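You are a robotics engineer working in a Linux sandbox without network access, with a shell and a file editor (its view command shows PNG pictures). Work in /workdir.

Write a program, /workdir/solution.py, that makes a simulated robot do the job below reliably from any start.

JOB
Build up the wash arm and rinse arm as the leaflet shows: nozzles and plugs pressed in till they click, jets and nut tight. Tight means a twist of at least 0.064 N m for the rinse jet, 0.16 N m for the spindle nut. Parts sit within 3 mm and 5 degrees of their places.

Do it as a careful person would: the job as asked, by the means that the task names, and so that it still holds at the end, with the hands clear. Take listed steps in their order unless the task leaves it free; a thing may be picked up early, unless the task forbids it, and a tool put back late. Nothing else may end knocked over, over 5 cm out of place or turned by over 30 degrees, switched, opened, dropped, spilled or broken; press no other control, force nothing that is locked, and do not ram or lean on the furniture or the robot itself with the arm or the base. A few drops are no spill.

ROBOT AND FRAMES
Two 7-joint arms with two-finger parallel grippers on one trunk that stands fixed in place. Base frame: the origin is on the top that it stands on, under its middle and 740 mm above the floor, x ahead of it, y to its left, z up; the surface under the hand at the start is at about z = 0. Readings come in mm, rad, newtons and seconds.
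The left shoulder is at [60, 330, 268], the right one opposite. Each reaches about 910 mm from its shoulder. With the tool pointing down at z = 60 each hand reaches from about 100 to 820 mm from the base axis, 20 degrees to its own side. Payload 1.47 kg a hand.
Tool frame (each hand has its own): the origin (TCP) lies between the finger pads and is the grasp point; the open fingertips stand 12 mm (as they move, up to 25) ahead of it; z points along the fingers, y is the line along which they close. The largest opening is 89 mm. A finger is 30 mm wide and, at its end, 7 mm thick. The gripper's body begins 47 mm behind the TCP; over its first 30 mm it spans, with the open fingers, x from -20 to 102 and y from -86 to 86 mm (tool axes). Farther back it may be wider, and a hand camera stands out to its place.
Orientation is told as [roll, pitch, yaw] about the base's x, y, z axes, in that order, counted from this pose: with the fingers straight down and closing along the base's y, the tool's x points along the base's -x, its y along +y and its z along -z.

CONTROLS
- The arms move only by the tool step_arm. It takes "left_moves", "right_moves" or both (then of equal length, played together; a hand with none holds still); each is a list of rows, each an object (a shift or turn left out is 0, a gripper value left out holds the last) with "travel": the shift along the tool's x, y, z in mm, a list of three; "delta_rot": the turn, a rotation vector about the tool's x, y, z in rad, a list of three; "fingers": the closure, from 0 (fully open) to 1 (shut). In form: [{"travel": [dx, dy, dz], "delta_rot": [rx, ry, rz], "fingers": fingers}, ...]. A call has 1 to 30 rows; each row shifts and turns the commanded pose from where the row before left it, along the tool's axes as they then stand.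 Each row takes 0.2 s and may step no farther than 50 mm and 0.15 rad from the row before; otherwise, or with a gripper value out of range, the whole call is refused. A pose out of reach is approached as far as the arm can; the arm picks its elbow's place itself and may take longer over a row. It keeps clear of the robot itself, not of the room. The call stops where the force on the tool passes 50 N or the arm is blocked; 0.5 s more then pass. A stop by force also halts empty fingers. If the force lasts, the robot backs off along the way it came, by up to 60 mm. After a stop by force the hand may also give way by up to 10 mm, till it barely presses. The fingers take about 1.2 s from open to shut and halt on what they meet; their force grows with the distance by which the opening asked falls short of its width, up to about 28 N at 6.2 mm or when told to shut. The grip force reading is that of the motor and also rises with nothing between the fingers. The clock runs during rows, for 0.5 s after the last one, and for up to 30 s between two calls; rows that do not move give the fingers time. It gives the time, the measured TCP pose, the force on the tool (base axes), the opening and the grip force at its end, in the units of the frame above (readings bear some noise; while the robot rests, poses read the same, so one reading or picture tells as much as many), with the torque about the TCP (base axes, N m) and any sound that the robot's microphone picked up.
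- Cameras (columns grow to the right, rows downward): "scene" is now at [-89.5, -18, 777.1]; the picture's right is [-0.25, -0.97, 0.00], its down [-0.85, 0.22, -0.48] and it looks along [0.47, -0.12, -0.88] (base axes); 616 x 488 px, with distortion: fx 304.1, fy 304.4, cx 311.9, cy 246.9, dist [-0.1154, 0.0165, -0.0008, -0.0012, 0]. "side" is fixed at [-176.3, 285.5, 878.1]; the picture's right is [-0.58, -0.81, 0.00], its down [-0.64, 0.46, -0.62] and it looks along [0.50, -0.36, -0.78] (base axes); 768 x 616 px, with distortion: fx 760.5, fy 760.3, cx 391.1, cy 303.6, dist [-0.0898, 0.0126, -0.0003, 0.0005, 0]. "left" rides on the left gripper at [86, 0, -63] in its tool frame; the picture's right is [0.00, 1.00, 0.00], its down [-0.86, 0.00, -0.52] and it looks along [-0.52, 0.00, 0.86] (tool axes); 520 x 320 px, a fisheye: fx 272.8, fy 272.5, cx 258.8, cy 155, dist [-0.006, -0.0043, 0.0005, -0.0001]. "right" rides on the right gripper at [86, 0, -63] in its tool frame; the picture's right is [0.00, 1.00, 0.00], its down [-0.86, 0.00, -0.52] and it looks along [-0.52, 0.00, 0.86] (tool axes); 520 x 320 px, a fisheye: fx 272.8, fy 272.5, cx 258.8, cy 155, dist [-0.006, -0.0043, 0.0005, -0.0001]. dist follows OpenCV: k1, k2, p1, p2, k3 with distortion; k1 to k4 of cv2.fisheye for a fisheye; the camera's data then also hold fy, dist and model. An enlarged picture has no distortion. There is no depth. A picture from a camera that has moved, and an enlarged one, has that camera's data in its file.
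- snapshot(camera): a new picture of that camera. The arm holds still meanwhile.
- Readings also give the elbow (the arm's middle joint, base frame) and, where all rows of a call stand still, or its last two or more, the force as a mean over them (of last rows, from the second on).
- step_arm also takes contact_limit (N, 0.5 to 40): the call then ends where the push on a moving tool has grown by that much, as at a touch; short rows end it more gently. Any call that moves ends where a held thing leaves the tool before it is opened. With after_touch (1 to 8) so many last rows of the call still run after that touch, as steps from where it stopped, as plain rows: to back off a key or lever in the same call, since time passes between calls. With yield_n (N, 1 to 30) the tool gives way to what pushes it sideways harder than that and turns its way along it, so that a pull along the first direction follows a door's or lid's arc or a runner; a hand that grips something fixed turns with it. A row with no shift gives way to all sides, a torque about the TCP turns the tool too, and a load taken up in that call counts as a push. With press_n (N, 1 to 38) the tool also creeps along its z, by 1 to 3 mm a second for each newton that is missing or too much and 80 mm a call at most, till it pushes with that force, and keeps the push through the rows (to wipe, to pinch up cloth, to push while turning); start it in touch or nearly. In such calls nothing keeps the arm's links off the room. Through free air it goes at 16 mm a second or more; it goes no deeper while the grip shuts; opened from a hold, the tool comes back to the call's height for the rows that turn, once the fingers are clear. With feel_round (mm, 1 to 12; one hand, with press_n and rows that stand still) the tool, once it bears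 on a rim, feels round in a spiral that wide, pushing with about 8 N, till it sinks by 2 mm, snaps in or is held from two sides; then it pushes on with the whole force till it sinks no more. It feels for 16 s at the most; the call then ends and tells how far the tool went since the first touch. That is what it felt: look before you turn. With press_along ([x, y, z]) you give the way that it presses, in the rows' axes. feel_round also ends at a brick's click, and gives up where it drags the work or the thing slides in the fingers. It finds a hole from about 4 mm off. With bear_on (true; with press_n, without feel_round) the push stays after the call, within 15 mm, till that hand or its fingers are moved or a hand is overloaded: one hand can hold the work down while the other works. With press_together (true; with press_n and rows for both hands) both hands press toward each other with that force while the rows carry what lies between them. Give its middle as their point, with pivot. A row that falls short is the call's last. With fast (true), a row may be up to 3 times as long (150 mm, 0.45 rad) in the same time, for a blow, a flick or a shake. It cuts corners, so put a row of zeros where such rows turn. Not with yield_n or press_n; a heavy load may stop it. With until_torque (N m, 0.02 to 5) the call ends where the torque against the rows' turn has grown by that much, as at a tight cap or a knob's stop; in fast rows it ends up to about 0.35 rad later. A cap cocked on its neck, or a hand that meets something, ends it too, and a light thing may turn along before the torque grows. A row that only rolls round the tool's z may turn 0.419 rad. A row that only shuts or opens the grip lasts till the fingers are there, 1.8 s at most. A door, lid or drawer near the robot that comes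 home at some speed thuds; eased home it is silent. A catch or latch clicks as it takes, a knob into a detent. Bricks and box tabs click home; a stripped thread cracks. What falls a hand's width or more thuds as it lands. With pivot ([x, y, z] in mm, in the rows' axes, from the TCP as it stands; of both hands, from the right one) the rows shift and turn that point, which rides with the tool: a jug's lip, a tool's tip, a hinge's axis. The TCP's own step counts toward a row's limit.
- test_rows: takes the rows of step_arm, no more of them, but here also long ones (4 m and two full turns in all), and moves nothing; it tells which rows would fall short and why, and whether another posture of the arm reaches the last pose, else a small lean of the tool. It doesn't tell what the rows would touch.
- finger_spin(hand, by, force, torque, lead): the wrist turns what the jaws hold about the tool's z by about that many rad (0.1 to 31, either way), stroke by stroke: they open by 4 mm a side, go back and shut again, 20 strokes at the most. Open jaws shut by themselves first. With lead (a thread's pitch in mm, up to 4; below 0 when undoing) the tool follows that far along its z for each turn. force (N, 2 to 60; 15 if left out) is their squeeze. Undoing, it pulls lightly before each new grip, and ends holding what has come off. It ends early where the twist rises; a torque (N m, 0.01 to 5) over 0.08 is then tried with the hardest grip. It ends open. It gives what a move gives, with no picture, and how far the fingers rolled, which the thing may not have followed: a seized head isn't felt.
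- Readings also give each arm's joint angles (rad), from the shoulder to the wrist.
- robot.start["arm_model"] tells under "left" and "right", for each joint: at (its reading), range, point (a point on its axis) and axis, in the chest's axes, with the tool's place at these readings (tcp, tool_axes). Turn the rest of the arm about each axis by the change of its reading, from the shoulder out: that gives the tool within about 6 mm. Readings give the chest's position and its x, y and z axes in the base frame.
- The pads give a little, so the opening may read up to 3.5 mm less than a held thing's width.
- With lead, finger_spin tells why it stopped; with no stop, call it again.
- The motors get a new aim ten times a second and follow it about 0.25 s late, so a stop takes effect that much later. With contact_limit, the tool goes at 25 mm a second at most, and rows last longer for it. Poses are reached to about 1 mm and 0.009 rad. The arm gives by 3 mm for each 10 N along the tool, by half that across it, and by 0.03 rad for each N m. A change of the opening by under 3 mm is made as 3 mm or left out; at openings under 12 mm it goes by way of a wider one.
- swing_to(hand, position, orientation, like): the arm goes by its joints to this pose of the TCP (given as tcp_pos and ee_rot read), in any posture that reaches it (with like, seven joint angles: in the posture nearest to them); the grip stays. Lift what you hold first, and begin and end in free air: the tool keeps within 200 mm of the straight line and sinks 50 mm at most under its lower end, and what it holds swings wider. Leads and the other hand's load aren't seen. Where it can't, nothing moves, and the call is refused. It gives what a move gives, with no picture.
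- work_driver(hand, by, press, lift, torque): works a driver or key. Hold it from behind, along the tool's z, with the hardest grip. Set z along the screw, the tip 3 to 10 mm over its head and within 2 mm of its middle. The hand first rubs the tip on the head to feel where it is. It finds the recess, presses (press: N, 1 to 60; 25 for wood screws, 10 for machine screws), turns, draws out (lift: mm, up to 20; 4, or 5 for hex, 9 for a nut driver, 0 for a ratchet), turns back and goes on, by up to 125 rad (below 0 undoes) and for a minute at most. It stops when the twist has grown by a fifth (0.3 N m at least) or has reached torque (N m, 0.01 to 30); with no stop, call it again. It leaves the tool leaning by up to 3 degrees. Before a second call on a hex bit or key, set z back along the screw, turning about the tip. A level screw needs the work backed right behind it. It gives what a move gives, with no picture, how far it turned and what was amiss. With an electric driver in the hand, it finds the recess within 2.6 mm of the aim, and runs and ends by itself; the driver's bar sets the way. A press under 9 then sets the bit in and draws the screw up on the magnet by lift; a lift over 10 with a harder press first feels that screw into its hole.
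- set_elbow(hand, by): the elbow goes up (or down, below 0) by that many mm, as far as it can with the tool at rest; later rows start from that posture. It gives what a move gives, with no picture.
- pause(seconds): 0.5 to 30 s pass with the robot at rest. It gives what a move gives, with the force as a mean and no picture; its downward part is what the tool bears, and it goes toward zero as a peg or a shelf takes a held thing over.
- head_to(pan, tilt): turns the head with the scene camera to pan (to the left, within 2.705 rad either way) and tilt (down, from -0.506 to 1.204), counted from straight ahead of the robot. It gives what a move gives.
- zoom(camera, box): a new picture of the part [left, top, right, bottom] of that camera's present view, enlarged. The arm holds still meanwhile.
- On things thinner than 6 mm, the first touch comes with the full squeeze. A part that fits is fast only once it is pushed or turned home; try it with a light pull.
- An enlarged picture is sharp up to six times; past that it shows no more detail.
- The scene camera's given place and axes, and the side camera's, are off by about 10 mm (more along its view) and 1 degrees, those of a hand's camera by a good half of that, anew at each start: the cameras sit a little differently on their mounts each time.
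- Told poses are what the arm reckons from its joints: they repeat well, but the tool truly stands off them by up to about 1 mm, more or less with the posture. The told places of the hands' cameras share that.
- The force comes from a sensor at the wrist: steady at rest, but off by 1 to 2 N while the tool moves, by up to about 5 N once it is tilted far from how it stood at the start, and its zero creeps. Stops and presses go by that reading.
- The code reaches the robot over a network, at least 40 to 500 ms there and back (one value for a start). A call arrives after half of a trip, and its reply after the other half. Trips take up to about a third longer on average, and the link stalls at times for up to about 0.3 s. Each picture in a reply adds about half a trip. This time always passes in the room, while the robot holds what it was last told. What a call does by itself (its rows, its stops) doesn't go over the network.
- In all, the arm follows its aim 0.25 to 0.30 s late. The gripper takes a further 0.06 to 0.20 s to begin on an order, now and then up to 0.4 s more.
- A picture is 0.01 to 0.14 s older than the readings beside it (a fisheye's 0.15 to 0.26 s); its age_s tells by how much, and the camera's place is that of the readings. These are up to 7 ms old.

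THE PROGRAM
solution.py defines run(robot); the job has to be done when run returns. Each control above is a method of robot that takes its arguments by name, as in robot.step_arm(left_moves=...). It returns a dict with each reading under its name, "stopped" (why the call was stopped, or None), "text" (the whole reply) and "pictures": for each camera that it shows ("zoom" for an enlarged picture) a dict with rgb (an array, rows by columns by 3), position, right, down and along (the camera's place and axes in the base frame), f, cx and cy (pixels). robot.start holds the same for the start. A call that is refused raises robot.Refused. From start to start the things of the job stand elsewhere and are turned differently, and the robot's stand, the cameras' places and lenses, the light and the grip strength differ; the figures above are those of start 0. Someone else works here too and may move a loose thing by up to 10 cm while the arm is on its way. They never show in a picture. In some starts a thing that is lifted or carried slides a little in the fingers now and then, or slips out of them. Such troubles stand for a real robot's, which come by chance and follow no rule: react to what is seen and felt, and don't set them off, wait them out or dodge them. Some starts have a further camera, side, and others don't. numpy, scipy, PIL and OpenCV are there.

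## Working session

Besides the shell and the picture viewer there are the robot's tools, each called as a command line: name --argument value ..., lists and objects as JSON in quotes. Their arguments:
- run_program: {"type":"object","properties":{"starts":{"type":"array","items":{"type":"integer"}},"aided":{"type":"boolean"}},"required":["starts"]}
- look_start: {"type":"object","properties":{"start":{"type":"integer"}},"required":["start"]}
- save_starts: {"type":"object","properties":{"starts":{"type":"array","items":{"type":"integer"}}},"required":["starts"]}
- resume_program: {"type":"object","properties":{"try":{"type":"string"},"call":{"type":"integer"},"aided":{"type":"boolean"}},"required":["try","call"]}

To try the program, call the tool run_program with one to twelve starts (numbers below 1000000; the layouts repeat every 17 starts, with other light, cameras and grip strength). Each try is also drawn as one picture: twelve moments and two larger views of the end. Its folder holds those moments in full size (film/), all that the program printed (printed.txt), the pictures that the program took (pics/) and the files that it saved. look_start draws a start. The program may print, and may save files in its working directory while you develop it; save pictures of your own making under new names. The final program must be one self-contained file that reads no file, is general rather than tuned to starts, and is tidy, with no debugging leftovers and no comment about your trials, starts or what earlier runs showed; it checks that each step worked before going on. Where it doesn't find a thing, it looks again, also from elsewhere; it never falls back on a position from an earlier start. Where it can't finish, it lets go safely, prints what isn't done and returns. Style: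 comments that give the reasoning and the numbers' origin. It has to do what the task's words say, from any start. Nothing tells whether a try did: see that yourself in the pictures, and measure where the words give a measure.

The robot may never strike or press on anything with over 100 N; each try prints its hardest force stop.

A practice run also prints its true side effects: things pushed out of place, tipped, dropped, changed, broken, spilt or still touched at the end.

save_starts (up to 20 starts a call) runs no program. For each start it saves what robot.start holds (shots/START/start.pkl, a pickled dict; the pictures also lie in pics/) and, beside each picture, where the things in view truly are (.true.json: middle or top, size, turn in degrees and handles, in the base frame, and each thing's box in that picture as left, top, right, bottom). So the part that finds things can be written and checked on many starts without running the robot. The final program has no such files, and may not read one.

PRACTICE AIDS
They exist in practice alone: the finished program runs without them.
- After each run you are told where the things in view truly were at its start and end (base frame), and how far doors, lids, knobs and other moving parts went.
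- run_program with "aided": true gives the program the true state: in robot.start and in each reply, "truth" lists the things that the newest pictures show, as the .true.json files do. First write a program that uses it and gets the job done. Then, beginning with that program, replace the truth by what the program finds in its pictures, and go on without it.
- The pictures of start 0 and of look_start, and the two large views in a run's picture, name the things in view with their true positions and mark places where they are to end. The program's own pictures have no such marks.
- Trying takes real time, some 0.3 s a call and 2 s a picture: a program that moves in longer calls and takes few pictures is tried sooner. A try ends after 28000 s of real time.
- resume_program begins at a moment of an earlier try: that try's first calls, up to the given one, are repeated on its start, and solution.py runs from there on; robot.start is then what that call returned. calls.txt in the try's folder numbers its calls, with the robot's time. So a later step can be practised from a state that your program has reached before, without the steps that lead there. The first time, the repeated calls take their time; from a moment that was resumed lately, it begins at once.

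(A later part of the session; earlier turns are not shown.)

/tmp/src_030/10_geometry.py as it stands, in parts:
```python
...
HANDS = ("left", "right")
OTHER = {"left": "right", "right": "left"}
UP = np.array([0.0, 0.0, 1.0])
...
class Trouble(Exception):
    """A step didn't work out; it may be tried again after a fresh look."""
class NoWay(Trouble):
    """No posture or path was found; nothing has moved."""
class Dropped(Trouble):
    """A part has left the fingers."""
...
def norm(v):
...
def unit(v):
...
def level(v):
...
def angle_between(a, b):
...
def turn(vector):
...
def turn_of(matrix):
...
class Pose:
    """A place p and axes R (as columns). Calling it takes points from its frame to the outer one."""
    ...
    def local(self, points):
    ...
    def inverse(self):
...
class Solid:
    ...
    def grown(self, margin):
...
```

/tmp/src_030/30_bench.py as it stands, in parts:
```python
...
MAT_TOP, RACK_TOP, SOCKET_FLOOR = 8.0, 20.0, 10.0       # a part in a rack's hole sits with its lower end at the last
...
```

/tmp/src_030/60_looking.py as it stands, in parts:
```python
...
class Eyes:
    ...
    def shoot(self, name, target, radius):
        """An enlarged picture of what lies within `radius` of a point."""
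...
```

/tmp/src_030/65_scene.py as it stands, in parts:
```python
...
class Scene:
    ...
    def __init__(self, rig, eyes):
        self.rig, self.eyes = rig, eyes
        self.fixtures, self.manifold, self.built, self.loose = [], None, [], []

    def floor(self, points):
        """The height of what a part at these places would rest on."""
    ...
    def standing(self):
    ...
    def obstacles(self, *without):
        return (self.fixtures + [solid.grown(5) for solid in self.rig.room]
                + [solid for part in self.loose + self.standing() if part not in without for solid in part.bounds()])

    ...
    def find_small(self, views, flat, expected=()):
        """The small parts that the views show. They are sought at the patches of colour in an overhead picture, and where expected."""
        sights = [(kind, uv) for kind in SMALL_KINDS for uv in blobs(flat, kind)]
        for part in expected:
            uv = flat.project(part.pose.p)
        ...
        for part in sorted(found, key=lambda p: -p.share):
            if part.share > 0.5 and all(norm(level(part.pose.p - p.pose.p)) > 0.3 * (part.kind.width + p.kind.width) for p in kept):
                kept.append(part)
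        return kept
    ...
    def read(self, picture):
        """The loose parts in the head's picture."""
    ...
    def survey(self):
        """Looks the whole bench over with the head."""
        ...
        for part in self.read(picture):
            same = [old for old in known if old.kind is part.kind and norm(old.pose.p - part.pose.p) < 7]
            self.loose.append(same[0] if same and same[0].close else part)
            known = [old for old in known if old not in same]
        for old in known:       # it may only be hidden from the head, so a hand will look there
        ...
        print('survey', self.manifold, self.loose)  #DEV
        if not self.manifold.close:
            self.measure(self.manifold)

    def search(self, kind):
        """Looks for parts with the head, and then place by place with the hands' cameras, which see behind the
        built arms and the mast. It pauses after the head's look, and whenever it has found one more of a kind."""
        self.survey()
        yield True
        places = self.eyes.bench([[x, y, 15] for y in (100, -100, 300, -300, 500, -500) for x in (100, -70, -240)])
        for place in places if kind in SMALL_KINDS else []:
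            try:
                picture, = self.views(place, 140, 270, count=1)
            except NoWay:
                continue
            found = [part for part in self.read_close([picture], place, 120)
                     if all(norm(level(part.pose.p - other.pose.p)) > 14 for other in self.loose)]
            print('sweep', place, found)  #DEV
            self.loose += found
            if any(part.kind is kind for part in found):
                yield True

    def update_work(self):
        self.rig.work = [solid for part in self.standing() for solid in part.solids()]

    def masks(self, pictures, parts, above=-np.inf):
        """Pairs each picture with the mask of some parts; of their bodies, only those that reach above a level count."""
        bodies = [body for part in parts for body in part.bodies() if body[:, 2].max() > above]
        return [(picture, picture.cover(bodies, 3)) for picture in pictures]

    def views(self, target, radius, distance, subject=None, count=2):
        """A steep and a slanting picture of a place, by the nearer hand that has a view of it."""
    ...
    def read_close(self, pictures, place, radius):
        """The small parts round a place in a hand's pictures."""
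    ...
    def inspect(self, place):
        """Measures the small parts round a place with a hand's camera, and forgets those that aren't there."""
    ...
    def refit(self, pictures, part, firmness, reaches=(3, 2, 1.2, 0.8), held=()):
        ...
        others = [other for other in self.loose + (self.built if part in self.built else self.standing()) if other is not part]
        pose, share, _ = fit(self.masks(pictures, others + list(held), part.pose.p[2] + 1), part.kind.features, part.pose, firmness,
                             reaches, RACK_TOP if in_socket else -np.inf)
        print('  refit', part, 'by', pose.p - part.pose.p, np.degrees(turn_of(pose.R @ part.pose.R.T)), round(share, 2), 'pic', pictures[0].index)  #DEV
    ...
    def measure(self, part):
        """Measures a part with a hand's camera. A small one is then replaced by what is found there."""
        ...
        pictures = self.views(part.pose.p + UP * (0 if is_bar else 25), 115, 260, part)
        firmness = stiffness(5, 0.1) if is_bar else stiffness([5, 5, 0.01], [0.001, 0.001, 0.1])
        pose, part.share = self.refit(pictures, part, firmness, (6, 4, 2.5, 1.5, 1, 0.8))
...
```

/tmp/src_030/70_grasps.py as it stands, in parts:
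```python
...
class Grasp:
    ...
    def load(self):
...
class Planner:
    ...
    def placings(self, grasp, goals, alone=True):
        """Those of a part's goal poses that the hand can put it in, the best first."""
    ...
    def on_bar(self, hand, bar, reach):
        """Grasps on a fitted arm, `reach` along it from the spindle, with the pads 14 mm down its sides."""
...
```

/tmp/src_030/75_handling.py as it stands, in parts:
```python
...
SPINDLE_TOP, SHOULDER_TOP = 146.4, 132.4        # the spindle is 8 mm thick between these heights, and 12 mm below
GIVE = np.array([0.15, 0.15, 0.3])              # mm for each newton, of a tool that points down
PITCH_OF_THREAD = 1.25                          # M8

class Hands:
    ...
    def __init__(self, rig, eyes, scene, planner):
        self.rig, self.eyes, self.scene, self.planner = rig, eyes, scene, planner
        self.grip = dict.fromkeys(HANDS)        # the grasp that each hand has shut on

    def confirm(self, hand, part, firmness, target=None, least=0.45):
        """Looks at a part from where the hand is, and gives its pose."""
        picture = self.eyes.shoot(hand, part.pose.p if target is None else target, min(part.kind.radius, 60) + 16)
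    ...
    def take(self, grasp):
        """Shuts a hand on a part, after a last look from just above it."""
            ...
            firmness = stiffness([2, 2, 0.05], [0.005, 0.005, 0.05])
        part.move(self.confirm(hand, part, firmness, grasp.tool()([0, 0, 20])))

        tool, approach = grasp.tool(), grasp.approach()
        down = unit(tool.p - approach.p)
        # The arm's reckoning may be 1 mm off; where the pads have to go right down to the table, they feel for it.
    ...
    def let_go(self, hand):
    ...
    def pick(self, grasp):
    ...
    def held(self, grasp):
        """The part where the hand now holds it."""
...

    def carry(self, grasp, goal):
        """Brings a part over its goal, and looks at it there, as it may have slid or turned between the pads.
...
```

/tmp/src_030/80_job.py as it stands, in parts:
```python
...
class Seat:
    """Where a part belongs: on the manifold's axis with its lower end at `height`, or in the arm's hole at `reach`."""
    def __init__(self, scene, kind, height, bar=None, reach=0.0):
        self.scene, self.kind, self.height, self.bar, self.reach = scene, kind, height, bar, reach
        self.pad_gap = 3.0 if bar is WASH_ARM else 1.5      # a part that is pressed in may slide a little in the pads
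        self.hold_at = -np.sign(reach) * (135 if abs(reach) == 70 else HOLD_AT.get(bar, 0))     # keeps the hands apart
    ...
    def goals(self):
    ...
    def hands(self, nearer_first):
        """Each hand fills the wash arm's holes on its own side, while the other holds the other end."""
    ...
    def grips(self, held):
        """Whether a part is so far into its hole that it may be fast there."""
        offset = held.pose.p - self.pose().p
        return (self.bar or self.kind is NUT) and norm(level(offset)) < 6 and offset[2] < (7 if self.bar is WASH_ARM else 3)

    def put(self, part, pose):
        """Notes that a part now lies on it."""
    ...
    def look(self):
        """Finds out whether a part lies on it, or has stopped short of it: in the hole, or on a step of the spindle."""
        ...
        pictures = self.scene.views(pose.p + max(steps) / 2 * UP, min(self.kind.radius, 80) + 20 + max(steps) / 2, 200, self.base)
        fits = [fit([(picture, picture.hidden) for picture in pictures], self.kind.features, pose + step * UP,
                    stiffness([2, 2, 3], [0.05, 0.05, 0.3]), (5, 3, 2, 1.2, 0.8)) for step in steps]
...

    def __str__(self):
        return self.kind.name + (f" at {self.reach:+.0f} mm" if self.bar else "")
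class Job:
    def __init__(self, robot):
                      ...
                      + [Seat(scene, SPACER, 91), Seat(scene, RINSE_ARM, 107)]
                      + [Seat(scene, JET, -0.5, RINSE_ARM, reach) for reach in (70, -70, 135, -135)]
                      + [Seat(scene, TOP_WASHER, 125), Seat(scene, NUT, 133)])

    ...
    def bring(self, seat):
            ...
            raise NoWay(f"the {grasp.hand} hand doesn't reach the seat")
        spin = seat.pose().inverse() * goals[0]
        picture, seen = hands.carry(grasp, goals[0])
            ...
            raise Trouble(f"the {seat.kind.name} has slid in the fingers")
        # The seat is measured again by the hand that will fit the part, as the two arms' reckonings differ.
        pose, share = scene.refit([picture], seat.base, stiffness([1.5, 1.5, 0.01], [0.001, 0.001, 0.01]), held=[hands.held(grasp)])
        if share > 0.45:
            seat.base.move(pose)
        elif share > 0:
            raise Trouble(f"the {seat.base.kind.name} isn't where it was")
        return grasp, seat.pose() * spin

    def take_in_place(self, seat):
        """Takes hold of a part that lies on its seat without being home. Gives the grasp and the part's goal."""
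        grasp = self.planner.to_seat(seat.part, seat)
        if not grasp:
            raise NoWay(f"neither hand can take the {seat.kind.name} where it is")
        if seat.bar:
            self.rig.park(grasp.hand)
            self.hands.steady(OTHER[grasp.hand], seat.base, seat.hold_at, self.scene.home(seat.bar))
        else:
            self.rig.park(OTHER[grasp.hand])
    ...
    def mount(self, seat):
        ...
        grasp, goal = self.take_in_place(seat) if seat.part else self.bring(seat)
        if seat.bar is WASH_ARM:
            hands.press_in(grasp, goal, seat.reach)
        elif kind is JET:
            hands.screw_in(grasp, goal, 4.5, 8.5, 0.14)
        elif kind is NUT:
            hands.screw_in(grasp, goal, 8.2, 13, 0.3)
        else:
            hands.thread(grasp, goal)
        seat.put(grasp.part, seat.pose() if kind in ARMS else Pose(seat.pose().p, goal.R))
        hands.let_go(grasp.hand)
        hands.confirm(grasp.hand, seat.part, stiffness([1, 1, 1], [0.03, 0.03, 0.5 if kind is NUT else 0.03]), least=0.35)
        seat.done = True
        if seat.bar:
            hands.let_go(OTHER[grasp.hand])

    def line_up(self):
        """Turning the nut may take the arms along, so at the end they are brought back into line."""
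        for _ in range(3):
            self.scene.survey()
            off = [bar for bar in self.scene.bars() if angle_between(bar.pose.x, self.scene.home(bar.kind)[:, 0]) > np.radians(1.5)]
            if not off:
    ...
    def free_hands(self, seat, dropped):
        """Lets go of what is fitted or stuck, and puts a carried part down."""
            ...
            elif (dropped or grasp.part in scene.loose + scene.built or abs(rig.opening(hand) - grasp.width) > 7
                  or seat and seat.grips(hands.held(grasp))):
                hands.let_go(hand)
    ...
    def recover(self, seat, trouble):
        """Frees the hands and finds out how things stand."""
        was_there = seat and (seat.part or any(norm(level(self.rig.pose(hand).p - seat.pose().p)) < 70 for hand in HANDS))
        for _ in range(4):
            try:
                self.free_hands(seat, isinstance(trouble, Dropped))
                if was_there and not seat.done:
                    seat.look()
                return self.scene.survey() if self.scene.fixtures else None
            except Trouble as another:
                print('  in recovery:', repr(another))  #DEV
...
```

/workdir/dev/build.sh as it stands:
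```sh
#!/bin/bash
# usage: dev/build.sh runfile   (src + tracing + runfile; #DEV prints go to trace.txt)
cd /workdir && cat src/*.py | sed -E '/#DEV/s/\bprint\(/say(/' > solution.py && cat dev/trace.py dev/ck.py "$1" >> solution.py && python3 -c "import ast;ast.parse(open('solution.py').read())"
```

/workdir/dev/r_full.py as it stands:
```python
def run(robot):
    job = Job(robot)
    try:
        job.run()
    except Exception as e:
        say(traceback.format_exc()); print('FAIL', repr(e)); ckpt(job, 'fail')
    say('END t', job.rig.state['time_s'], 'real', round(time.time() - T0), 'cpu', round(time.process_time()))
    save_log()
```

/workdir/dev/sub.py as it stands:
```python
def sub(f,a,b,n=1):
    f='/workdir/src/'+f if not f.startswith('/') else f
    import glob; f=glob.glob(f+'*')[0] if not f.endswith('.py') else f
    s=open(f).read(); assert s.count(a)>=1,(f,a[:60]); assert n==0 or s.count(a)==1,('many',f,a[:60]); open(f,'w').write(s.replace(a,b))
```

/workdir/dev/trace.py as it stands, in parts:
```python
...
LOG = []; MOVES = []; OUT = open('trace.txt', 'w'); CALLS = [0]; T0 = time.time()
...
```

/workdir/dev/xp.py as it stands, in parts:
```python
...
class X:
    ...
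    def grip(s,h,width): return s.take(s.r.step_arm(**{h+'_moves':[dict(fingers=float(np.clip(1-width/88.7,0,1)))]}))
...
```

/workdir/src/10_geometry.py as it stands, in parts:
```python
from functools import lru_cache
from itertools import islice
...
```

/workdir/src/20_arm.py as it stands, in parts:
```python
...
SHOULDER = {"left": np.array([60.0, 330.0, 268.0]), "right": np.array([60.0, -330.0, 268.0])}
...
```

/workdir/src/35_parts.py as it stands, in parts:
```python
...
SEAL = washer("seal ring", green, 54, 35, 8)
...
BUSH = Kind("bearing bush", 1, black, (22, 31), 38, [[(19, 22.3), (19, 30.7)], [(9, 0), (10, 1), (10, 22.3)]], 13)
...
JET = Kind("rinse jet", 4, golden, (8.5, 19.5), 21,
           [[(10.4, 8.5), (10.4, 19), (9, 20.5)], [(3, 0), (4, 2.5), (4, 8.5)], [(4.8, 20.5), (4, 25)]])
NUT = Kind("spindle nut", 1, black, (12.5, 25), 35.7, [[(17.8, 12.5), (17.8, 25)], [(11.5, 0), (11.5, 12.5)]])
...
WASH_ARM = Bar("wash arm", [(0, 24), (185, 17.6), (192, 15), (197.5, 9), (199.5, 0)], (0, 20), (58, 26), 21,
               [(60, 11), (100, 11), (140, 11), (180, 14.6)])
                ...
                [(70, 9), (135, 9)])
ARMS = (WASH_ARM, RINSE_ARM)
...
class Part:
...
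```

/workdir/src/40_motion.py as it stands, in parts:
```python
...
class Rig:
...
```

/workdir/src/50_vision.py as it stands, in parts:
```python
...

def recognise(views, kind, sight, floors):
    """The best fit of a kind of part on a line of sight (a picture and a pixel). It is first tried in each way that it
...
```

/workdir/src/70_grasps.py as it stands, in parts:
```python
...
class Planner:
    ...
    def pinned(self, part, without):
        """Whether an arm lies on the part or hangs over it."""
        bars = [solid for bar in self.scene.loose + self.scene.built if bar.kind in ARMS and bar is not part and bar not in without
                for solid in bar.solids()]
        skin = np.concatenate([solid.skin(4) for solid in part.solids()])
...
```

```bash
cd /workdir && cat > /tmp/e3.py <<'EOF'
exec(open('/workdir/dev/sub.py').read())
sub('50','''def recognise(views, kind, sight, floors):''','''def coloured(picture, mask, part):
    """How far a part's outline is filled with its colour: 0.7 or more for a real one, little for a fit to stray edges."""
    uv = picture.project(np.concatenate([0.7 * body + 0.3 * body.mean(0) for body in part.bodies()]))
    uv = uv[picture.shows(uv, mask)]
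    return part.kind.colour(picture.sample(picture.rgb, uv[None])).mean() if len(uv) else 0.0


def recognise(views, kind, sight, floors):''')
sub('65','''        return (self.fixtures + [solid.grown(5) for solid in self.rig.room]
                + [solid for part in self.loose + self.standing() if part not in without for solid in part.bounds()])''',
'''        return (self.fixtures + [solid.grown(self.wall_gap) for solid in self.rig.room]
                + [solid for part in self.loose if part not in without for solid in part.bounds()]
                + [solid.grown(1) for part in self.standing() if part not in without for solid in part.solids()])''')
sub('65','''        self.fixtures, self.manifold, self.built, self.loose = [], None, [], []
''','''        self.fixtures, self.manifold, self.built, self.loose = [], None, [], []
        self.wall_gap = 5.0
''')
sub('65','''        sights = [(kind, uv) for kind in SMALL_KINDS for uv in blobs(flat, kind)]
''','''        kinds = [kind for kind in SMALL_KINDS if sum(part.kind is kind for part in self.built) < kind.count]
        sights = [(kind, uv) for kind in kinds for uv in blobs(flat, kind)]
''')
sub('65','''            if part.share > 0.5 and all(norm(level(part.pose.p - p.pose.p)) > 0.3 * (part.kind.width + p.kind.width) for p in kept):
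''','''            if (part.share > 0.5 and max(coloured(*view, part) for view in views) > 0.3
                    and all(norm(level(part.pose.p - p.pose.p)) > 0.3 * (part.kind.width + p.kind.width) for p in kept)):
''')
sub('65','''norm(old.pose.p - part.pose.p) < 7]''','''norm(old.pose.p - part.pose.p) < (15 if part.kind in ARMS else 7)]''')
sub('65','''            self.loose.append(same[0] if same and same[0].close else part)
''','''            self.loose.append(same[0] if same and same[0].close and part.kind not in ARMS else part)
''')
sub('65','''        if not self.manifold.close:
            self.measure(self.manifold)
''','''        if not self.manifold.close:
            self.manifold.close = True      # where a hand's camera can't make it out, the head's finding stands
            self.measure(self.manifold)
''')
s=open('/workdir/src/65_scene.py').read()
a=s.index('    def search(self, kind):'); b=s.index('    def update_work(self):')
s=s[:a]+'''    def search(self, kind):
        """Looks for a kind of part: with the head, then closely at the parts of the same colour, and then place by place
        with the hands' cameras, which see behind the built arms and the mast. It pauses whenever it may have found one."""
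        def look_alikes():
            for part in [part for part in self.loose if part.kind.colour is kind.colour and not part.close]:
                with suppress(NoWay):
                    self.inspect(part.pose.p)
                    yield True

        self.survey()
        yield True
        if kind in ARMS:
            return
        yield from look_alikes()
        for place in self.eyes.bench([[x, y, 15] for y in (100, -100, 300, -300, 500, -500) for x in (100, -70, -240)]
                                     + [[290, y, 15] for y in (330, -330, 500, -500)]):
            with suppress(NoWay):
                found = [part for part in self.read_close(self.views(place, 140, 270, count=1), place, 120)
                         if all(norm(level(part.pose.p - other.pose.p)) > 14 for other in self.loose)]
                print('sweep', place, found)  #DEV
                self.loose += found
                if any(part.kind.colour is kind.colour for part in found):
                    yield from look_alikes()

'''+s[b:]
open('/workdir/src/65_scene.py','w').write(s)
sub('10','from functools import lru_cache','from contextlib import suppress\nfrom functools import lru_cache')
sub('65','''        pose, share, _ = fit(self.masks(pictures, others + list(held), part.pose.p[2] + 1), part.kind.features, part.pose, firmness,
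                             reaches, RACK_TOP if in_socket else -np.inf)''','''        pose, share = fit_widely(self.masks(pictures, others + list(held), part.pose.p[2] + 1), part.kind.features, part.pose,
                                 firmness, reaches, RACK_TOP if in_socket else -np.inf)''')
sub('65','firmness = stiffness(5, 0.1) if is_bar','firmness = stiffness(4, 0.04) if is_bar')
# grasps
sub('70','''        bars = [solid for bar in self.scene.loose + self.scene.built if bar.kind in ARMS and bar is not part and bar not in without
                for solid in bar.solids()]''','''        bars = [solid for bar in self.scene.loose + self.scene.built if bar.kind in ARMS and bar not in without
                and bar.heights()[1] > part.heights()[1] for solid in bar.solids()]''')
EOF
python3 /tmp/e3.py; grep -n "survey" runs/030_start1/trace.txt | cut -c1-260 | head; grep -n -B3 -A12 "TROUBLE" runs/030_start1/trace.txt | cut -c1-200 | head -80
```

```text
5:[66] survey manifold[320.1  50.5   0. ] t0 a0 s0.80? [wash[444.4 150.2  31.4] t1 a90 s0.92?, rinse[128.9  13.3  15.6] t1 a82 s0.83?, nozzle[192.5 241.7  18.4] t90 a-155 s0.93?, seal[355.5 189.4  12. ] t0 a-0 s0.93?, spacer[340.5 -74.8  16. ] t0 a0 s0.93?, no
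30:[141] survey manifold[322.5  49.8   0. ] t0 a1 s0.81 [wash[444.3 150.2  31.5] t1 a90 s0.93?, rinse[128.8  13.3  15.9] t1 a82 s0.82?, spacer[340.5 -74.8  16. ] t0 a0 s0.93?, nozzle[194.6 237.3  18.4] t90 a-155 s0.92?, nozzle[223.  333.8  18.4] t90 a-116 s0.8
32:[147] survey manifold[322.5  49.8   0. ] t0 a1 s0.81 [wash[444.3 150.2  31.5] t1 a90 s0.93?, rinse[128.8  13.3  15.6] t1 a82 s0.83?, nozzle[194.8 237.3  18.4] t90 a-155 s0.94?, spacer[340.5 -74.8  16. ] t0 a0 s0.93?, nozzle[223.1 333.8  18.4] t90 a-116 s0.9
53:[230] survey manifold[322.5  49.8   0. ] t0 a1 s0.81 [wash[444.4 150.2  31.4] t1 a90 s0.93?, rinse[129.   13.4  15.2] t1 a82 s0.83?, nozzle[194.7 237.4  18.4] t90 a-154 s0.94?, spacer[340.5 -74.8  16. ] t0 a0 s0.93?, nozzle[223.1 333.8  18.4] t90 a-117 s0.9
55:[236] survey manifold[322.5  49.8   0. ] t0 a1 s0.81 [wash[444.3 150.2  31.4] t1 a90 s0.93?, rinse[128.8  13.3  15.8] t1 a82 s0.82?, nozzle[194.8 237.4  18.4] t90 a-155 s0.93?, spacer[340.5 -74.8  16. ] t0 a0 s0.93?, nozzle[223.1 333.8  18.4] t90 a-116 s0.9
76:[329] survey manifold[322.5  49.8   0. ] t0 a1 s0.81 [wash[444.4 150.2  31.4] t1 a90 s0.93?, rinse[128.9  13.3  15.3] t1 a82 s0.82?, nozzle[194.7 237.3  18.4] t90 a-155 s0.93?, spacer[340.5 -74.8  16. ] t0 a0 s0.92?, nozzle[223.1 333.8  18.4] t90 a-117 s0.9
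78:[335] survey manifold[322.5  49.8   0. ] t0 a1 s0.81 [wash[444.3 150.2  31.4] t1 a90 s0.93?, rinse[128.9  13.3  15.5] t1 a82 s0.82?, spacer[340.5 -74.8  16. ] t0 a0 s0.92?, nozzle[194.7 237.4  18.4] t90 a-154 s0.92?, nozzle[223.  333.8  18.4] t90 a-117 s0.9
99:[431] survey manifold[322.5  49.8   0. ] t0 a1 s0.81 [wash[444.4 150.2  31.3] t1 a90 s0.93?, rinse[128.9  13.3  15.6] t1 a82 s0.82?, spacer[340.5 -74.8  16. ] t0 a0 s0.93?, nozzle[194.8 237.4  18.4] t90 a-155 s0.92?, nozzle[223.1 333.9  18.4] t90 a-114 s0.8
101:[437] survey manifold[322.5  49.8   0. ] t0 a1 s0.81 [wash[444.4 150.2  31.3] t1 a90 s0.93?, rinse[129.   13.4  15.1] t1 a82 s0.82?, spacer[340.5 -74.8  16. ] t0 a0 s0.92?, nozzle[194.8 237.3  18.4] t90 a-155 s0.91?, nozzle[223.1 333.8  18.4] t90 a-116 s0.
122:[534] survey manifold[322.5  49.8   0. ] t0 a1 s0.81 [wash[444.4 150.2  31.3] t1 a90 s0.93?, rinse[129.   13.4  15.2] t1 a82 s0.82?, spacer[340.5 -74.8  16. ] t0 a0 s0.92?, nozzle[194.7 237.4  18.4] t90 a-154 s0.91?, nozzle[223.1 333.9  18.4] t90 a-117 s0.
23-[117]   centre [ 6.86 -3.16] off [ 1.32  1.3  12.66]
24-[119]   lower 12.9 -> 4 True [-0.53 -0.41  9.86] [-3.3  0.2  1.4]
25-[124]   lower 12.8 -> -5 True [0.67 0.39 9.86] [-3.6  0.4  1.5]
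26:[124] TROUBLE seal ring Trouble("the seal ring doesn't go down the spindle") None
27-[125]   in recovery: Dropped('stopped in row 6 (left hand): the held thing left the tool; the commanded pose is now the measured one')
28-[134]   on seat? [-1.35 -1.47  5.81] 0.3538063928201093 pic 31
29-[141]   refit manifold[322.5  49.8   0. ] t0 a1 s0.81 by [-1.9   0.58  0.  ] [-0.13 -0.66 -0.22] 0.83 pic -1
30-[141] survey manifold[322.5  49.8   0. ] t0 a1 s0.81 [wash[444.3 150.2  31.5] t1 a90 s0.93?, rinse[128.8  13.3  15.9] t1 a82 s0.82?, spacer[340.5 -74.8  16. ] t0 a0 s0.93?, nozzle[194.6 237.3  18.4
31-[147]   refit manifold[322.5  49.8   0. ] t0 a1 s0.81 by [-1.9   0.58  0.  ] [-0.12 -0.65 -0.21] 0.83 pic -1
32-[147] survey manifold[322.5  49.8   0. ] t0 a1 s0.81 [wash[444.3 150.2  31.5] t1 a90 s0.93?, rinse[128.8  13.3  15.6] t1 a82 s0.83?, nozzle[194.8 237.3  18.4] t90 a-155 s0.94?, spacer[340.5 -74.8  
33-[150] sweep [420.35 150.47  15.  ] []
34-[153] sweep [250.35 150.23  15.  ] []
35-[156] sweep [ 80.35 149.99  15.  ] []
36-[161] sweep [420.63 -49.53  15.  ] []
37-[164] sweep [250.63 -49.77  15.  ] []
38-[167] sweep [ 80.63 -50.01  15.  ] []
--
48-[210] sweep [ 421.19 -449.53   15.  ] []
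49-[213] sweep [ 251.19 -449.77   15.  ] []
50-[220] sweep [  81.19 -450.01   15.  ] []
51:[220] TROUBLE seal ring Trouble('no seal ring is to be had') None
52-[230]   refit manifold[322.5  49.8   0. ] t0 a1 s0.81 by [-1.89  0.58  0.  ] [-0.12 -0.65 -0.22] 0.83 pic -1
53-[230] survey manifold[322.5  49.8   0. ] t0 a1 s0.81 [wash[444.4 150.2  31.4] t1 a90 s0.93?, rinse[129.   13.4  15.2] t1 a82 s0.83?, nozzle[194.7 237.4  18.4] t90 a-154 s0.94?, spacer[340.5 -74.8  
54-[236]   refit manifold[322.5  49.8   0. ] t0 a1 s0.81 by [-1.89  0.58  0.  ] [-0.13 -0.66 -0.21] 0.83 pic -1
55-[236] survey manifold[322.5  49.8   0. ] t0 a1 s0.81 [wash[444.3 150.2  31.4] t1 a90 s0.93?, rinse[128.8  13.3  15.8] t1 a82 s0.82?, nozzle[194.8 237.4  18.4] t90 a-155 s0.93?, spacer[340.5 -74.8  
56-[239] sweep [420.35 150.47  15.  ] []
57-[242] sweep [250.35 150.23  15.  ] []
58-[248] sweep [ 80.35 149.99  15.  ] []
59-[257] sweep [420.63 -49.53  15.  ] []
60-[260] sweep [250.63 -49.77  15.  ] []
61-[263] sweep [ 80.63 -50.01  15.  ] []
62-[270] sweep [420.06 350.47  15.  ] []
63-[273] sweep [250.06 350.23  15.  ] []
--
71-[309] sweep [ 421.19 -449.53   15.  ] []
72-[312] sweep [ 251.19 -449.77   15.  ] []
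73-[319] sweep [  81.19 -450.01   15.  ] []
74:[319] TROUBLE seal ring Trouble('no seal ring is to be had') None
75-[329]   refit manifold[322.5  49.8   0. ] t0 a1 s0.81 by [-1.88  0.58  0.  ] [-0.13 -0.65 -0.21] 0.83 pic -1
76-[329] survey manifold[322.5  49.8   0. ] t0 a1 s0.81 [wash[444.4 150.2  31.4] t1 a90 s0.93?, rinse[128.9  13.3  15.3] t1 a82 s0.82?, nozzle[194.7 237.3  18.4] t90 a-155 s0.93?, spacer[340.5 -74.8  
77-[335]   refit manifold[322.5  49.8   0. ] t0 a1 s0.81 by [-1.89  0.58  0.  ] [-0.12 -0.66 -0.21] 0.82 pic -1
78-[335] survey manifold[322.5  49.8   0. ] t0 a1 s0.81 [wash[444.3 150.2  31.4] t1 a90 s0.93?, rinse[128.9  13.3  15.5] t1 a82 s0.82?, spacer[340.5 -74.8  16. ] t0 a0 s0.92?, nozzle[194.7 237.4  18.4
79-[340] sweep [420.35 150.47  15.  ] []
80-[343] sweep [250.35 150.23  15.  ] []
81-[350] sweep [ 80.35 149.99  15.  ] []
82-[359] sweep [420.63 -49.53  15.  ] []
83-[362] sweep [250.63 -49.77  15.  ] []
84-[365] sweep [ 80.63 -50.01  15.  ] []
85-[372] sweep [420.06 350.47  15.  ] []
86-[375] sweep [250.06 350.23  15.  ] []
--
94-[411] sweep [ 421.19 -449.53   15.  ] []
95-[414] sweep [ 251.19 -449.77   15.  ] []
96-[421] sweep [  81.19 -450.01   15.  ] []
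97:[421] TROUBLE seal ring Trouble('no seal ring is to be had') None
98-[431]   refit manifold[322.5  49.8   0. ] t0 a1 s0.81 by [-1.89  0.57  0.  ] [-0.13 -0.65 -0.19] 0.82 pic -1
99-[431] survey manifold[322.5  49.8   0. ] t0 a1 s0.81 [wash[444.4 150.2  31.3] t1 a90 s0.93?, rinse[128.9  13.3  15.6] t1 a82 s0.82?, spacer[340.5 -74.8  16. ] t0 a0 s0.93?, nozzle[194.8 237.4  18.4
100-[437]   refit manifold[322.5  49.8   0. ] t0 a1 s0.81 by [-1.9   0.58  0.  ] [-0.12 -0.65 -0.19] 0.83 pic -1
101-[437] survey manifold[322.5  49.8   0. ] t0 a1 s0.81 [wash[444.4 150.2  31.3] t1 a90 s0.93?, rinse[129.   13.4  15.1] t1 a82 s0.82?, spacer[340.5 -74.8  16. ] t0 a0 s0.92?, nozzle[194.8 237.3  18.
102-[442] sweep [420.35 150.47  15.  ] []
103-[445] sweep [250.35 150.23  15.  ] []
104-[452] sweep [ 80.35 149.99  15.  ] []
105-[461] sweep [420.63 -49.53  15.  ] []
106-[464] sweep [250.63 -49.77  15.  ] []
107-[467] sweep [ 80.63 -50.01  15.  ] []
108-[474] sweep [420.06 350.47  15.  ] []
109-[477] sweep [250.06 350.23  15.  ] []
--
117-[514] sweep [ 421.19 -449.53   15.  ] []
118-[517] sweep [ 251.19 -449.77   15.  ] []
119-[524] sweep [  81.19 -450.01   15.  ] []
120:[524] TROUBLE seal ring Trouble('no seal ring is to be had') None
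121-[534]   refit manifold[322.5  49.8   0. ] t0 a1 s0.81 by [-1.89  0.59  0.  ] [-0.12 -0.66 -0.23] 0.83 pic -1
122-[534] survey manifold[322.5  49.8   0. ] t0 a1 s0.81 [wash[444.4 150.2  31.3] t1 a90 s0.93?, rinse[129.   13.4  15.2] t1 a82 s0.82?, spacer[340.5 -74.8  16. ] t0 a0 s0.92?, nozzle[194.7 237.4  18.
123-[540]   refit manifold[322.5  49.8   0. ] t0 a1 s0.81 by [-1.89  0.57  0.  ] [-0.12 -0.66 -0.21] 0.82 pic -1
124-[540] survey manifold[322.5  49.8   0. ] t0 a1 s0.81 [wash[444.3 150.2  31.5] t1 a90 s0.93?, rinse[128.7  13.3  15.9] t1 a82 s0.82?, spacer[340.5 -74.8  16. ] t0 a0 s0.92?, nozzle[223.1 333.8  18.
125-[545] sweep [420.35 150.47  15.  ] []
126-[548] sweep [250.35 150.23  15.  ] []
127-[555] sweep [ 80.35 149.99  15.  ] []
128-[564] sweep [420.63 -49.53  15.  ] []
```

```bash
cd /workdir && cat > /tmp/e4.py <<'EOF'
exec(open('/workdir/dev/sub.py').read())
sub('75','''GIVE = np.array([0.15, 0.15, 0.3])              # mm for each newton, of a tool that points down
''','')
sub('75','''        self.grip = dict.fromkeys(HANDS)        # the grasp that each hand has shut on
''','''        self.grip = dict.fromkeys(HANDS)        # the grasp that each hand has shut on
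        self.zero = dict.fromkeys(HANDS)        # what its force sensor read when it last stood free at its present tilt
        self.level_at = 0.0                     # the height at which the hand that holds a fitted arm keeps it level
''')
sub('75','''        tool, approach = grasp.tool(), grasp.approach()
''','''        self.zero[hand] = rig.force(hand)

        tool, approach = grasp.tool(), grasp.approach()
''')
sub('75','''grasp.tool()([0, 0, 20])))

        self.zero''','''grasp.tool()([0, 0, 20])))
        self.zero''')
s=open('/workdir/src/75_handling.py').read()
a=s.index('    def carry(self, grasp, goal):')
s=s[:a]+'''    def carry(self, grasp, goal, aside=0.0):
        """Brings a part over its goal. There, or shifted `aside`, it is looked at, as it may have slid or turned
        between the pads. Gives the picture."""
        rig, hand, kind = self.rig, grasp.hand, grasp.part.kind
        hover = rig.space(hand).above(goal * grasp.hold)
        rig.go(hand, hover + aside, hover, goal * grasp.hold, step=25 if kind in ARMS else 45)
        if rig.opening(hand) < grasp.width - 7:
            raise Dropped(f"the {kind.name} has left the fingers")
        tool, start = rig.pose(hand), self.held(grasp).pose
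        picture = self.eyes.shoot(hand, start.p - 12 * UP - aside / 2, min(kind.radius, 50) + 32)
        views, self.zero[hand] = [(picture, picture.hidden)], rig.force(hand)
        pose, share, _ = fit(views, kind.features, start, stiffness([0.7, 0.2, 0.7], [0.003, 0.03, 0.003], tool.R), (3, 2, 1.2, 0.8))
        print('  in hand', (pose.p - start.p) @ tool.R, np.degrees(turn_of(pose.R @ start.R.T)) @ tool.R, round(share, 2), 'w', rig.opening(hand), 'pic', picture.index)  #DEV
        LOG[picture.index]['held'] = (kind.name, start.p, start.R)  #DEV
        if share < (0.5 if kind is SEAL else 0.75):     # the squeezed seal never fits well
            starts = [start.turned(turn(tool.y * angle), start.p) + -drop * UP for angle in (0, -0.2, 0.2) for drop in (0, 4, 8)]
            fits = [fit(views, kind.features, start, stiffness([3, 0.2, 3], [0.003, 0.15, 0.003], tool.R), (5, 3, 2, 1.2, 0.8)) for start in starts]
            slid = max(fits, key=lambda entry: entry[1])
            print('  slid?', (slid[0].p - start.p) @ tool.R, np.degrees(turn_of(slid[0].R @ start.R.T)) @ tool.R, round(slid[1], 2))  #DEV
            if slid[1] > max(0.65, share + 0.15):
                pose, share, _ = slid
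        if share > 0.6 and (norm(pose.p - start.p) > (3.5 if kind is SEAL else 1.8) or norm(turn_of(pose.R @ start.R.T)) > 0.035):
            grasp.hold = pose.inverse() * tool
            rig.load[hand] = grasp.load()
        return picture

    def height(self, grasp, goal):
        return self.rig.pose(grasp.hand).p[2] - (goal * grasp.hold).p[2]

    def lower(self, grasp, goal, to, wary=()):
        """Lowers a part till it is `to` mm above its goal, or touches. Gives whether it touched."""
        height = self.height(grasp, goal)
        touched = height > to + 0.5 and self.rig.feel(grasp.hand, -UP, height - to, [height - at for at in wary])
        print('  lower', round(height, 1), '->', round(to, 1), touched, self.rig.pose(grasp.hand).p - (goal * grasp.hold).p, self.push(grasp.hand))  #DEV
        return touched

    def come_over(self, grasp, goal, height):
        """Lowers a part to some height straight above its goal. Gives whether it touched on the way."""
        def aim_down():
            self.rig.settle(grasp.hand, goal * grasp.hold + self.height(grasp, goal) * UP)

        aim_down()
        if self.lower(grasp, goal, height):
            return True
        aim_down()
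        return False

    def put_down(self, grasp, goal):
        part = grasp.part
        print('put down at', goal.p)  #DEV
        self.carry(grasp, goal)
        if not self.come_over(grasp, goal, 8):
            self.lower(grasp, goal, -6, [3, -3])
        part.pose, part.close = goal, not grasp.way.tilt        # one that lies may roll
        self.scene.loose.append(part)
        self.let_go(grasp.hand)
        if part.close:
            part.pose = self.confirm(grasp.hand, part, stiffness([2, 2, 0.05], [0.005, 0.005, 0.1]))

    def relocate(self, grasp, goal):
        self.pick(grasp)
        self.put_down(grasp, goal)

    def steady(self, hand, bar, reach, axes):
        """Holds a fitted arm by one end, and brings it level and into line with some axes: free, it see-saws under 2 N."""
        grasp = next(self.planner.on_bar(hand, bar, reach), None)
        if not grasp:
            raise NoWay(f"the {hand} hand can't hold the {bar.kind.name}")
        self.take(grasp)
        twist, start = turn_of(axes @ bar.pose.R.T), self.rig.pose(hand)
        print('  swivel', np.degrees(twist))  #DEV
        if norm(twist) > 0.012:
            arc = [start.turned(turn(share * twist), bar.pose.p) for share in np.linspace(0, 1, 2 + int(norm(twist) / 0.04))]
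            if self.rig.move(hand, arc[1:], 14, contact_limit=15):
                raise Trouble(f"the {bar.kind.name} doesn't turn freely")
            bar.move(Pose(bar.pose.p, axes))
            self.scene.update_work()
        self.level_at = self.rig.pose(hand).p[2]

    def push(self, hand):
        return self.rig.force(hand) - self.zero[hand]

    def bear(self, hand, force):
        """Sets the push on a held part to so many newtons, straight down, so that a chamfer can lead it sideways.
        A hand that holds the arm's far end takes up its share of the lever, and keeps the arm level."""
        rig, holder = self.rig, OTHER[hand]
        change = force * UP - self.push(hand)
        changes = {hand: (change, 0)}
        if self.grip[holder]:       # the arm tips about its washer's edge; a part that slides builds up 0.7 of the force
            near, far = (abs(self.grip[holder].part.pose.local(rig.pose(h).p)[0]) for h in (hand, holder))
            lever = 0.7 * (near - 20) / (far + 20)
            changes[holder] = lever * change[2] * UP - level(self.push(holder)), (self.level_at - rig.pose(holder).p[2]) * UP
        rig.nudge(changes)
        print('   bear', round(force, 1), rig.pose(hand).p, self.push(hand), *([round(rig.pose(holder).p[2] - self.level_at, 1), self.push(holder)] if self.grip[holder] else []))  #DEV

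    def ease(self, hand, most, done=lambda: False):
        """Pushes harder by 4 N a step, up to `most`, till it is `done`. Gives whether it came to that."""
        at_most = 0
        for _ in range(30):
            push = self.push(hand)[2]
            at_most += push > most - 2
            if done() or at_most == 3:
                break
            self.bear(hand, min(max(push, 0) + 4, most))
        return done()

    def relax(self, hand):
        for _ in range(4):
            if all(abs(self.push(h)[2]) < 2.5 for h in HANDS if self.grip[h]):
                break
            self.bear(hand, 0)

    def is_fast(self, hand):
        """Tries a held part with a light pull. Lifting the rinse arm by it takes only a good newton."""
        self.relax(hand)
        self.rig.nudge({hand: (np.zeros(3), 4 * UP)})
        fast = self.push(hand)[2] < -1
        print('   pull', self.push(hand), fast)  #DEV
        self.rig.nudge({hand: (np.zeros(3), -4 * UP)})
        return fast

    def work_down(self, grasp, goal, to, wary=()):
        """Lowers a part on the spindle till it is `to` mm above its seat, and eases it past the edges that it catches on.
        The most is asked of the bush: its chamfer may have to push the wash arm's hub aside, which takes about 10 N."""
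        for _ in range(8):
            if not self.lower(grasp, goal, to, wary):
                return
            past = max(self.height(grasp, goal) - 3, to + 0.5)
            freed = self.ease(grasp.hand, 20 if grasp.part.kind is BUSH else 10, lambda: self.height(grasp, goal) < past)
            self.relax(grasp.hand)
            if not freed:
                break
        raise Trouble(f"the {grasp.part.kind.name} doesn't go down the spindle")

    def centre(self, grasp, thickness):
        """Touches the spindle with a part's bore from four sides, and goes to the middle of that."""
        rig, hand, kind = self.rig, grasp.hand, grasp.part.kind
        middle, play = rig.pose(hand), kind.bore - thickness
        across = unit(level(middle.y))
        for way in (across, np.cross(UP, across)):
            for limit in (2.0, 3.5):        # the force reads 1 to 2 N off in motion, so a touch that comes early is false
                ends = []
                for side in (1, -1):
                    if not rig.feel(hand, side * way, play + 7, step=1, limit=limit):
                        raise Trouble(f"the {kind.name} isn't round the spindle")
                    ends.append((rig.pose(hand).p - middle.p) @ way)
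                print('  centre', np.round(ends, 2))  #DEV
                if ends[0] - ends[1] > 0.72 * play:
                    break
            middle = middle + np.mean(ends) * way
            rig.settle(hand, middle)

    def thread(self, grasp, goal):
        """Lowers a part over the spindle on to its seat. Where it ends up it has a millimetre of play or less, finer
        than the cameras tell; so it is first centred by touch, at a height where it has more."""
        kind = grasp.part.kind
        top, shoulder = np.array([SPINDLE_TOP, SHOULDER_TOP]) + kind.middle - goal.p[2]
        height, thickness, steps = {SEAL: (20, 12, [9]), WASH_ARM: (6, 12, []), BUSH: (top - 7, 8, [shoulder, 20])
                                    }.get(kind, (top - 7, 8, [shoulder]))
        self.come_over(grasp, goal, top + 6)
        self.work_down(grasp, goal, height, [top])
        if self.height(grasp, goal) > height - 4:
            self.centre(grasp, thickness)
        self.work_down(grasp, goal, 4.5, steps)
        self.lower(grasp, goal, -5, [3, -3])

    def enter(self, grasp, goal, rim, inside, force):
        """Leads a part's stem into its hole. At `rim` above the seat it would stand beside it, at `inside` it is in."""
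        def height():
            return self.height(grasp, goal)

        if not self.come_over(grasp, goal, rim + 5):
            self.lower(grasp, goal, 0, [rim, inside])
        self.ease(grasp.hand, force, lambda: height() < inside - 2)
        if height() > (rim + inside) / 2:
            self.find_hole(grasp.hand)
            print('   after', (self.rig.pose(grasp.hand).p - (goal * grasp.hold).p), self.push(grasp.hand))  #DEV

    def find_hole(self, hand):
        self.relax(hand)
        reply = self.rig.call("step_arm", **{hand + "_moves": [STILL] * 2}, press_n=8, feel_round=4)
        print('  feel_round', [l for l in reply['text'].splitlines() if not l.startswith(('left_', 'right_', 'chest', 'head pan', 'time_s')) and 'joints allow' not in l])  #DEV

    def press_in(self, grasp, goal):
        """Presses a nozzle or plug into the wash arm till it clicks. Its stem is 10 mm long."""
        rig, hand = self.rig, grasp.hand

        def clicked():
            return "snap" in rig.heard

        rig.heard = ""
        self.enter(grasp, goal, 10, 6.5, 10)
        self.ease(hand, 42, lambda: clicked() or self.height(grasp, goal) < -2.5)
        self.relax(hand)
        if not clicked() and self.height(grasp, goal) < 7:      # the pads slip at about 25 N, so the shut fingertips go on
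            rig.fingers(hand, grasp.opening)
            rig.shift(hand, 30 * UP, 5)
            rig.fingers(hand, 0)
            if rig.feel(hand, -UP, 24, step=1.5):
                self.ease(hand, 42, clicked)
                self.relax(hand)
        if not clicked():
            raise Trouble(f"the {grasp.part.kind.name} didn't click")

    def start_thread(self, grasp):
        """Gives a part half a turn under a light push, so that it stands by itself when finger_spin first opens the jaws."""
        rig, hand = self.rig, grasp.hand
        if short := np.pi - ROLL_STEP * len(rig.roll_room(hand, np.pi)) > 0:
            rig.play(hand, rig.roll_room(hand, -short - ROLL_STEP))
        self.ease(hand, 4)
        rig.play(hand, rig.roll_room(hand, np.pi) + [STILL] * 2)
        print('   rolled', rig.pose(hand).p, self.push(hand), rig.joints(hand))  #DEV
        return self.is_fast(hand)

    def screw_in(self, grasp, goal, rim, thread, torque):
        """Sets a jet or the nut on its thread, which begins `thread` mm above its seat, and turns it tight."""
        rig, hand, kind = self.rig, grasp.hand, grasp.part.kind
        self.enter(grasp, goal, rim, thread, 5)
        to_go = 2 * np.pi * (min(self.height(grasp, goal), thread) - 1.5) / PITCH_OF_THREAD - np.pi      # at the least
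        if not self.start_thread(grasp):
            self.find_hole(hand)
            self.start_thread(grasp)
        turned = 0.0
        while turned < 2 * np.pi * (thread + 3) / PITCH_OF_THREAD:
            reply = rig.call("finger_spin", hand=hand, by=24, force=15, torque=torque, lead=PITCH_OF_THREAD)
            turned += reply["fingers rolled"]
            print('   spin', reply["fingers rolled"], reply.get('strokes'), (rig.pose(hand).p - (goal * grasp.hold).p), 'to go', to_go)  #DEV
            if reply["stopped"]:
                break
        if "rose to the torque" not in (reply["stopped"] or ""):
            raise Trouble(f"the {kind.name} didn't come tight")
        if turned < to_go - np.pi:
            rig.call("finger_spin", hand=hand, by=-turned - 3 * np.pi, force=30, lead=-PITCH_OF_THREAD)
            raise Trouble(f"the {kind.name} sat askew on its thread")
'''
s=s.replace("if short := np.pi - ROLL_STEP * len(rig.roll_room(hand, np.pi)) > 0:","short = np.pi - ROLL_STEP * len(rig.roll_room(hand, np.pi))\n        if short > 0:")
open('/workdir/src/75_handling.py','w').write(s)

# job
sub('80','''        self.pad_gap = 3.0 if bar is WASH_ARM else 1.5      # a part that is pressed in may slide a little in the pads''',
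 '''        self.pad_gap = 3.0 if bar else 1.5                  # a part that is pressed in may slide a little in the pads''')
sub('80','''        return (self.bar or self.kind is NUT) and norm(level(offset)) < 6 and offset[2] < (7 if self.bar is WASH_ARM else 3)''',
 '''        return (self.bar or self.kind is NUT) and norm(level(offset)) < 8 and offset[2] < 10''')
s=open('/workdir/src/80_job.py').read()
a=s.index('        fits = [fit([(picture, picture.hidden) for picture in pictures]'); b=s.index('    def __str__')
s=s[:a]+'''        views, firmness = [(picture, picture.hidden) for picture in pictures], stiffness([3, 3, 3], [0.1, 0.1, 0.3])
        found = max((Part(self.kind, *fit_widely(views, self.kind.features, pose + step * UP, firmness, (5, 3, 2, 1.2, 0.8)))
                     for step in steps), key=lambda part: part.share)
        print('  on seat?', found.pose.p - pose.p, found, self.kind in ARMS or max(coloured(*view, found) for view in views), 'pic', pictures[0].index)  #DEV
        if found.share > 0.55 and (self.kind in ARMS or max(coloured(*view, found) for view in views) > 0.3):
            self.put(found, found.pose)
            # A ring or an arm need only lie there.
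            self.done = not self.bar and self.kind is not NUT and found.pose.p[2] - pose.p[2] < 1.5 and found.tilt() < 4

'''+s[b:]
open('/workdir/src/80_job.py','w').write(s)
sub('80','Seat(scene, JET, -0.5, RINSE_ARM, reach)','Seat(scene, JET, -1.3, RINSE_ARM, reach)')
sub('80','Seat(scene, NUT, 133)','Seat(scene, NUT, 134.3)')
s=open('/workdir/src/80_job.py').read()
a=s.index('        spin = seat.pose().inverse() * goals[0]'); b=s.index('    def take_in_place')
s=s[:a]+'''        # The seat is measured again by the hand that will fit the part, as the two arms' reckonings differ.
        # A spray arm would hide the manifold from straight above.
        goal, base = goals[0], seat.base
        aside = 45 * goal.y * np.sign(goal.y @ (SHOULDER[grasp.hand] - goal.p)) * (seat.kind in ARMS)
        picture = hands.carry(grasp, goal, aside)
        if not self.planner.placings(grasp, [goal], alone=False):
            raise Trouble(f"the {seat.kind.name} has slid in the fingers")
        pose, share = scene.refit([picture], base, stiffness([1.5, 1.5, 0.01], [0.001, 0.001, 0.01]), held=[hands.held(grasp)])
        if 0 < share < 0.45 and not seat.bar:
            raise Trouble("the manifold isn't where it was")
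        if share > 0.45:
            goal = pose * base.pose.inverse() * goal
            if not seat.bar:
                base.move(pose)
        return grasp, goal

'''+s[b:]
a=s.index('        if seat.bar is WASH_ARM:\n            hands.press_in'); b=s.index('    def line_up')
s=s[:a]+'''        if seat.bar is WASH_ARM:
            hands.press_in(grasp, goal)
        elif kind is JET:       # both are turned to about twice the twist that counts as tight
            hands.screw_in(grasp, goal, 7.6, 4.2, 0.14)
        elif kind is NUT:
            hands.screw_in(grasp, goal, 12.1, 7.4, 0.3)
        else:
            hands.thread(grasp, goal)
        seat.put(grasp.part, seat.pose() if kind in ARMS else Pose(seat.pose().p, goal.R))
        seat.done = bool(seat.bar) or kind is NUT       # the click or the twist has told
        hands.let_go(grasp.hand)
        if seat.bar:
            hands.let_go(OTHER[grasp.hand])
        elif not seat.done:
            lies = hands.confirm(grasp.hand, seat.part, stiffness([1, 1, 1], 0.03), least=0.35)
            if lies.p[2] - seat.pose().p[2] > 3 or angle_between(lies.z, UP) > np.radians(5):
                raise Trouble(f"the {kind.name} isn't right down")
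            seat.done = True

'''+s[b:]
open('/workdir/src/80_job.py','w').write(s)
sub('80','''                  or seat and seat.grips(hands.held(grasp))):''','''                  or seat and seat.grips(hands.held(grasp)) and hands.is_fast(hand)):''')
sub('80','''        was_there = seat and (seat.part or any(norm(level(self.rig.pose(hand).p - seat.pose().p)) < 70 for hand in HANDS))
        for _ in range(4):
            try:
                self.free_hands(seat, isinstance(trouble, Dropped))
                if was_there and not seat.done:
                    seat.look()
                return self.scene.survey() if self.scene.fixtures else None
''','''        if seat:
            self.scene.manifold.close = False       # it stands loose, and may have been dragged
        for _ in range(4):
            try:
                self.free_hands(seat, isinstance(trouble, Dropped))
                if self.scene.fixtures:
                    self.scene.survey()
                if seat and not seat.done:
                    seat.look()
                return
''')
EOF
python3 /tmp/e4.py && dev/build.sh dev/r_full.py
```

```text
(no output)
```

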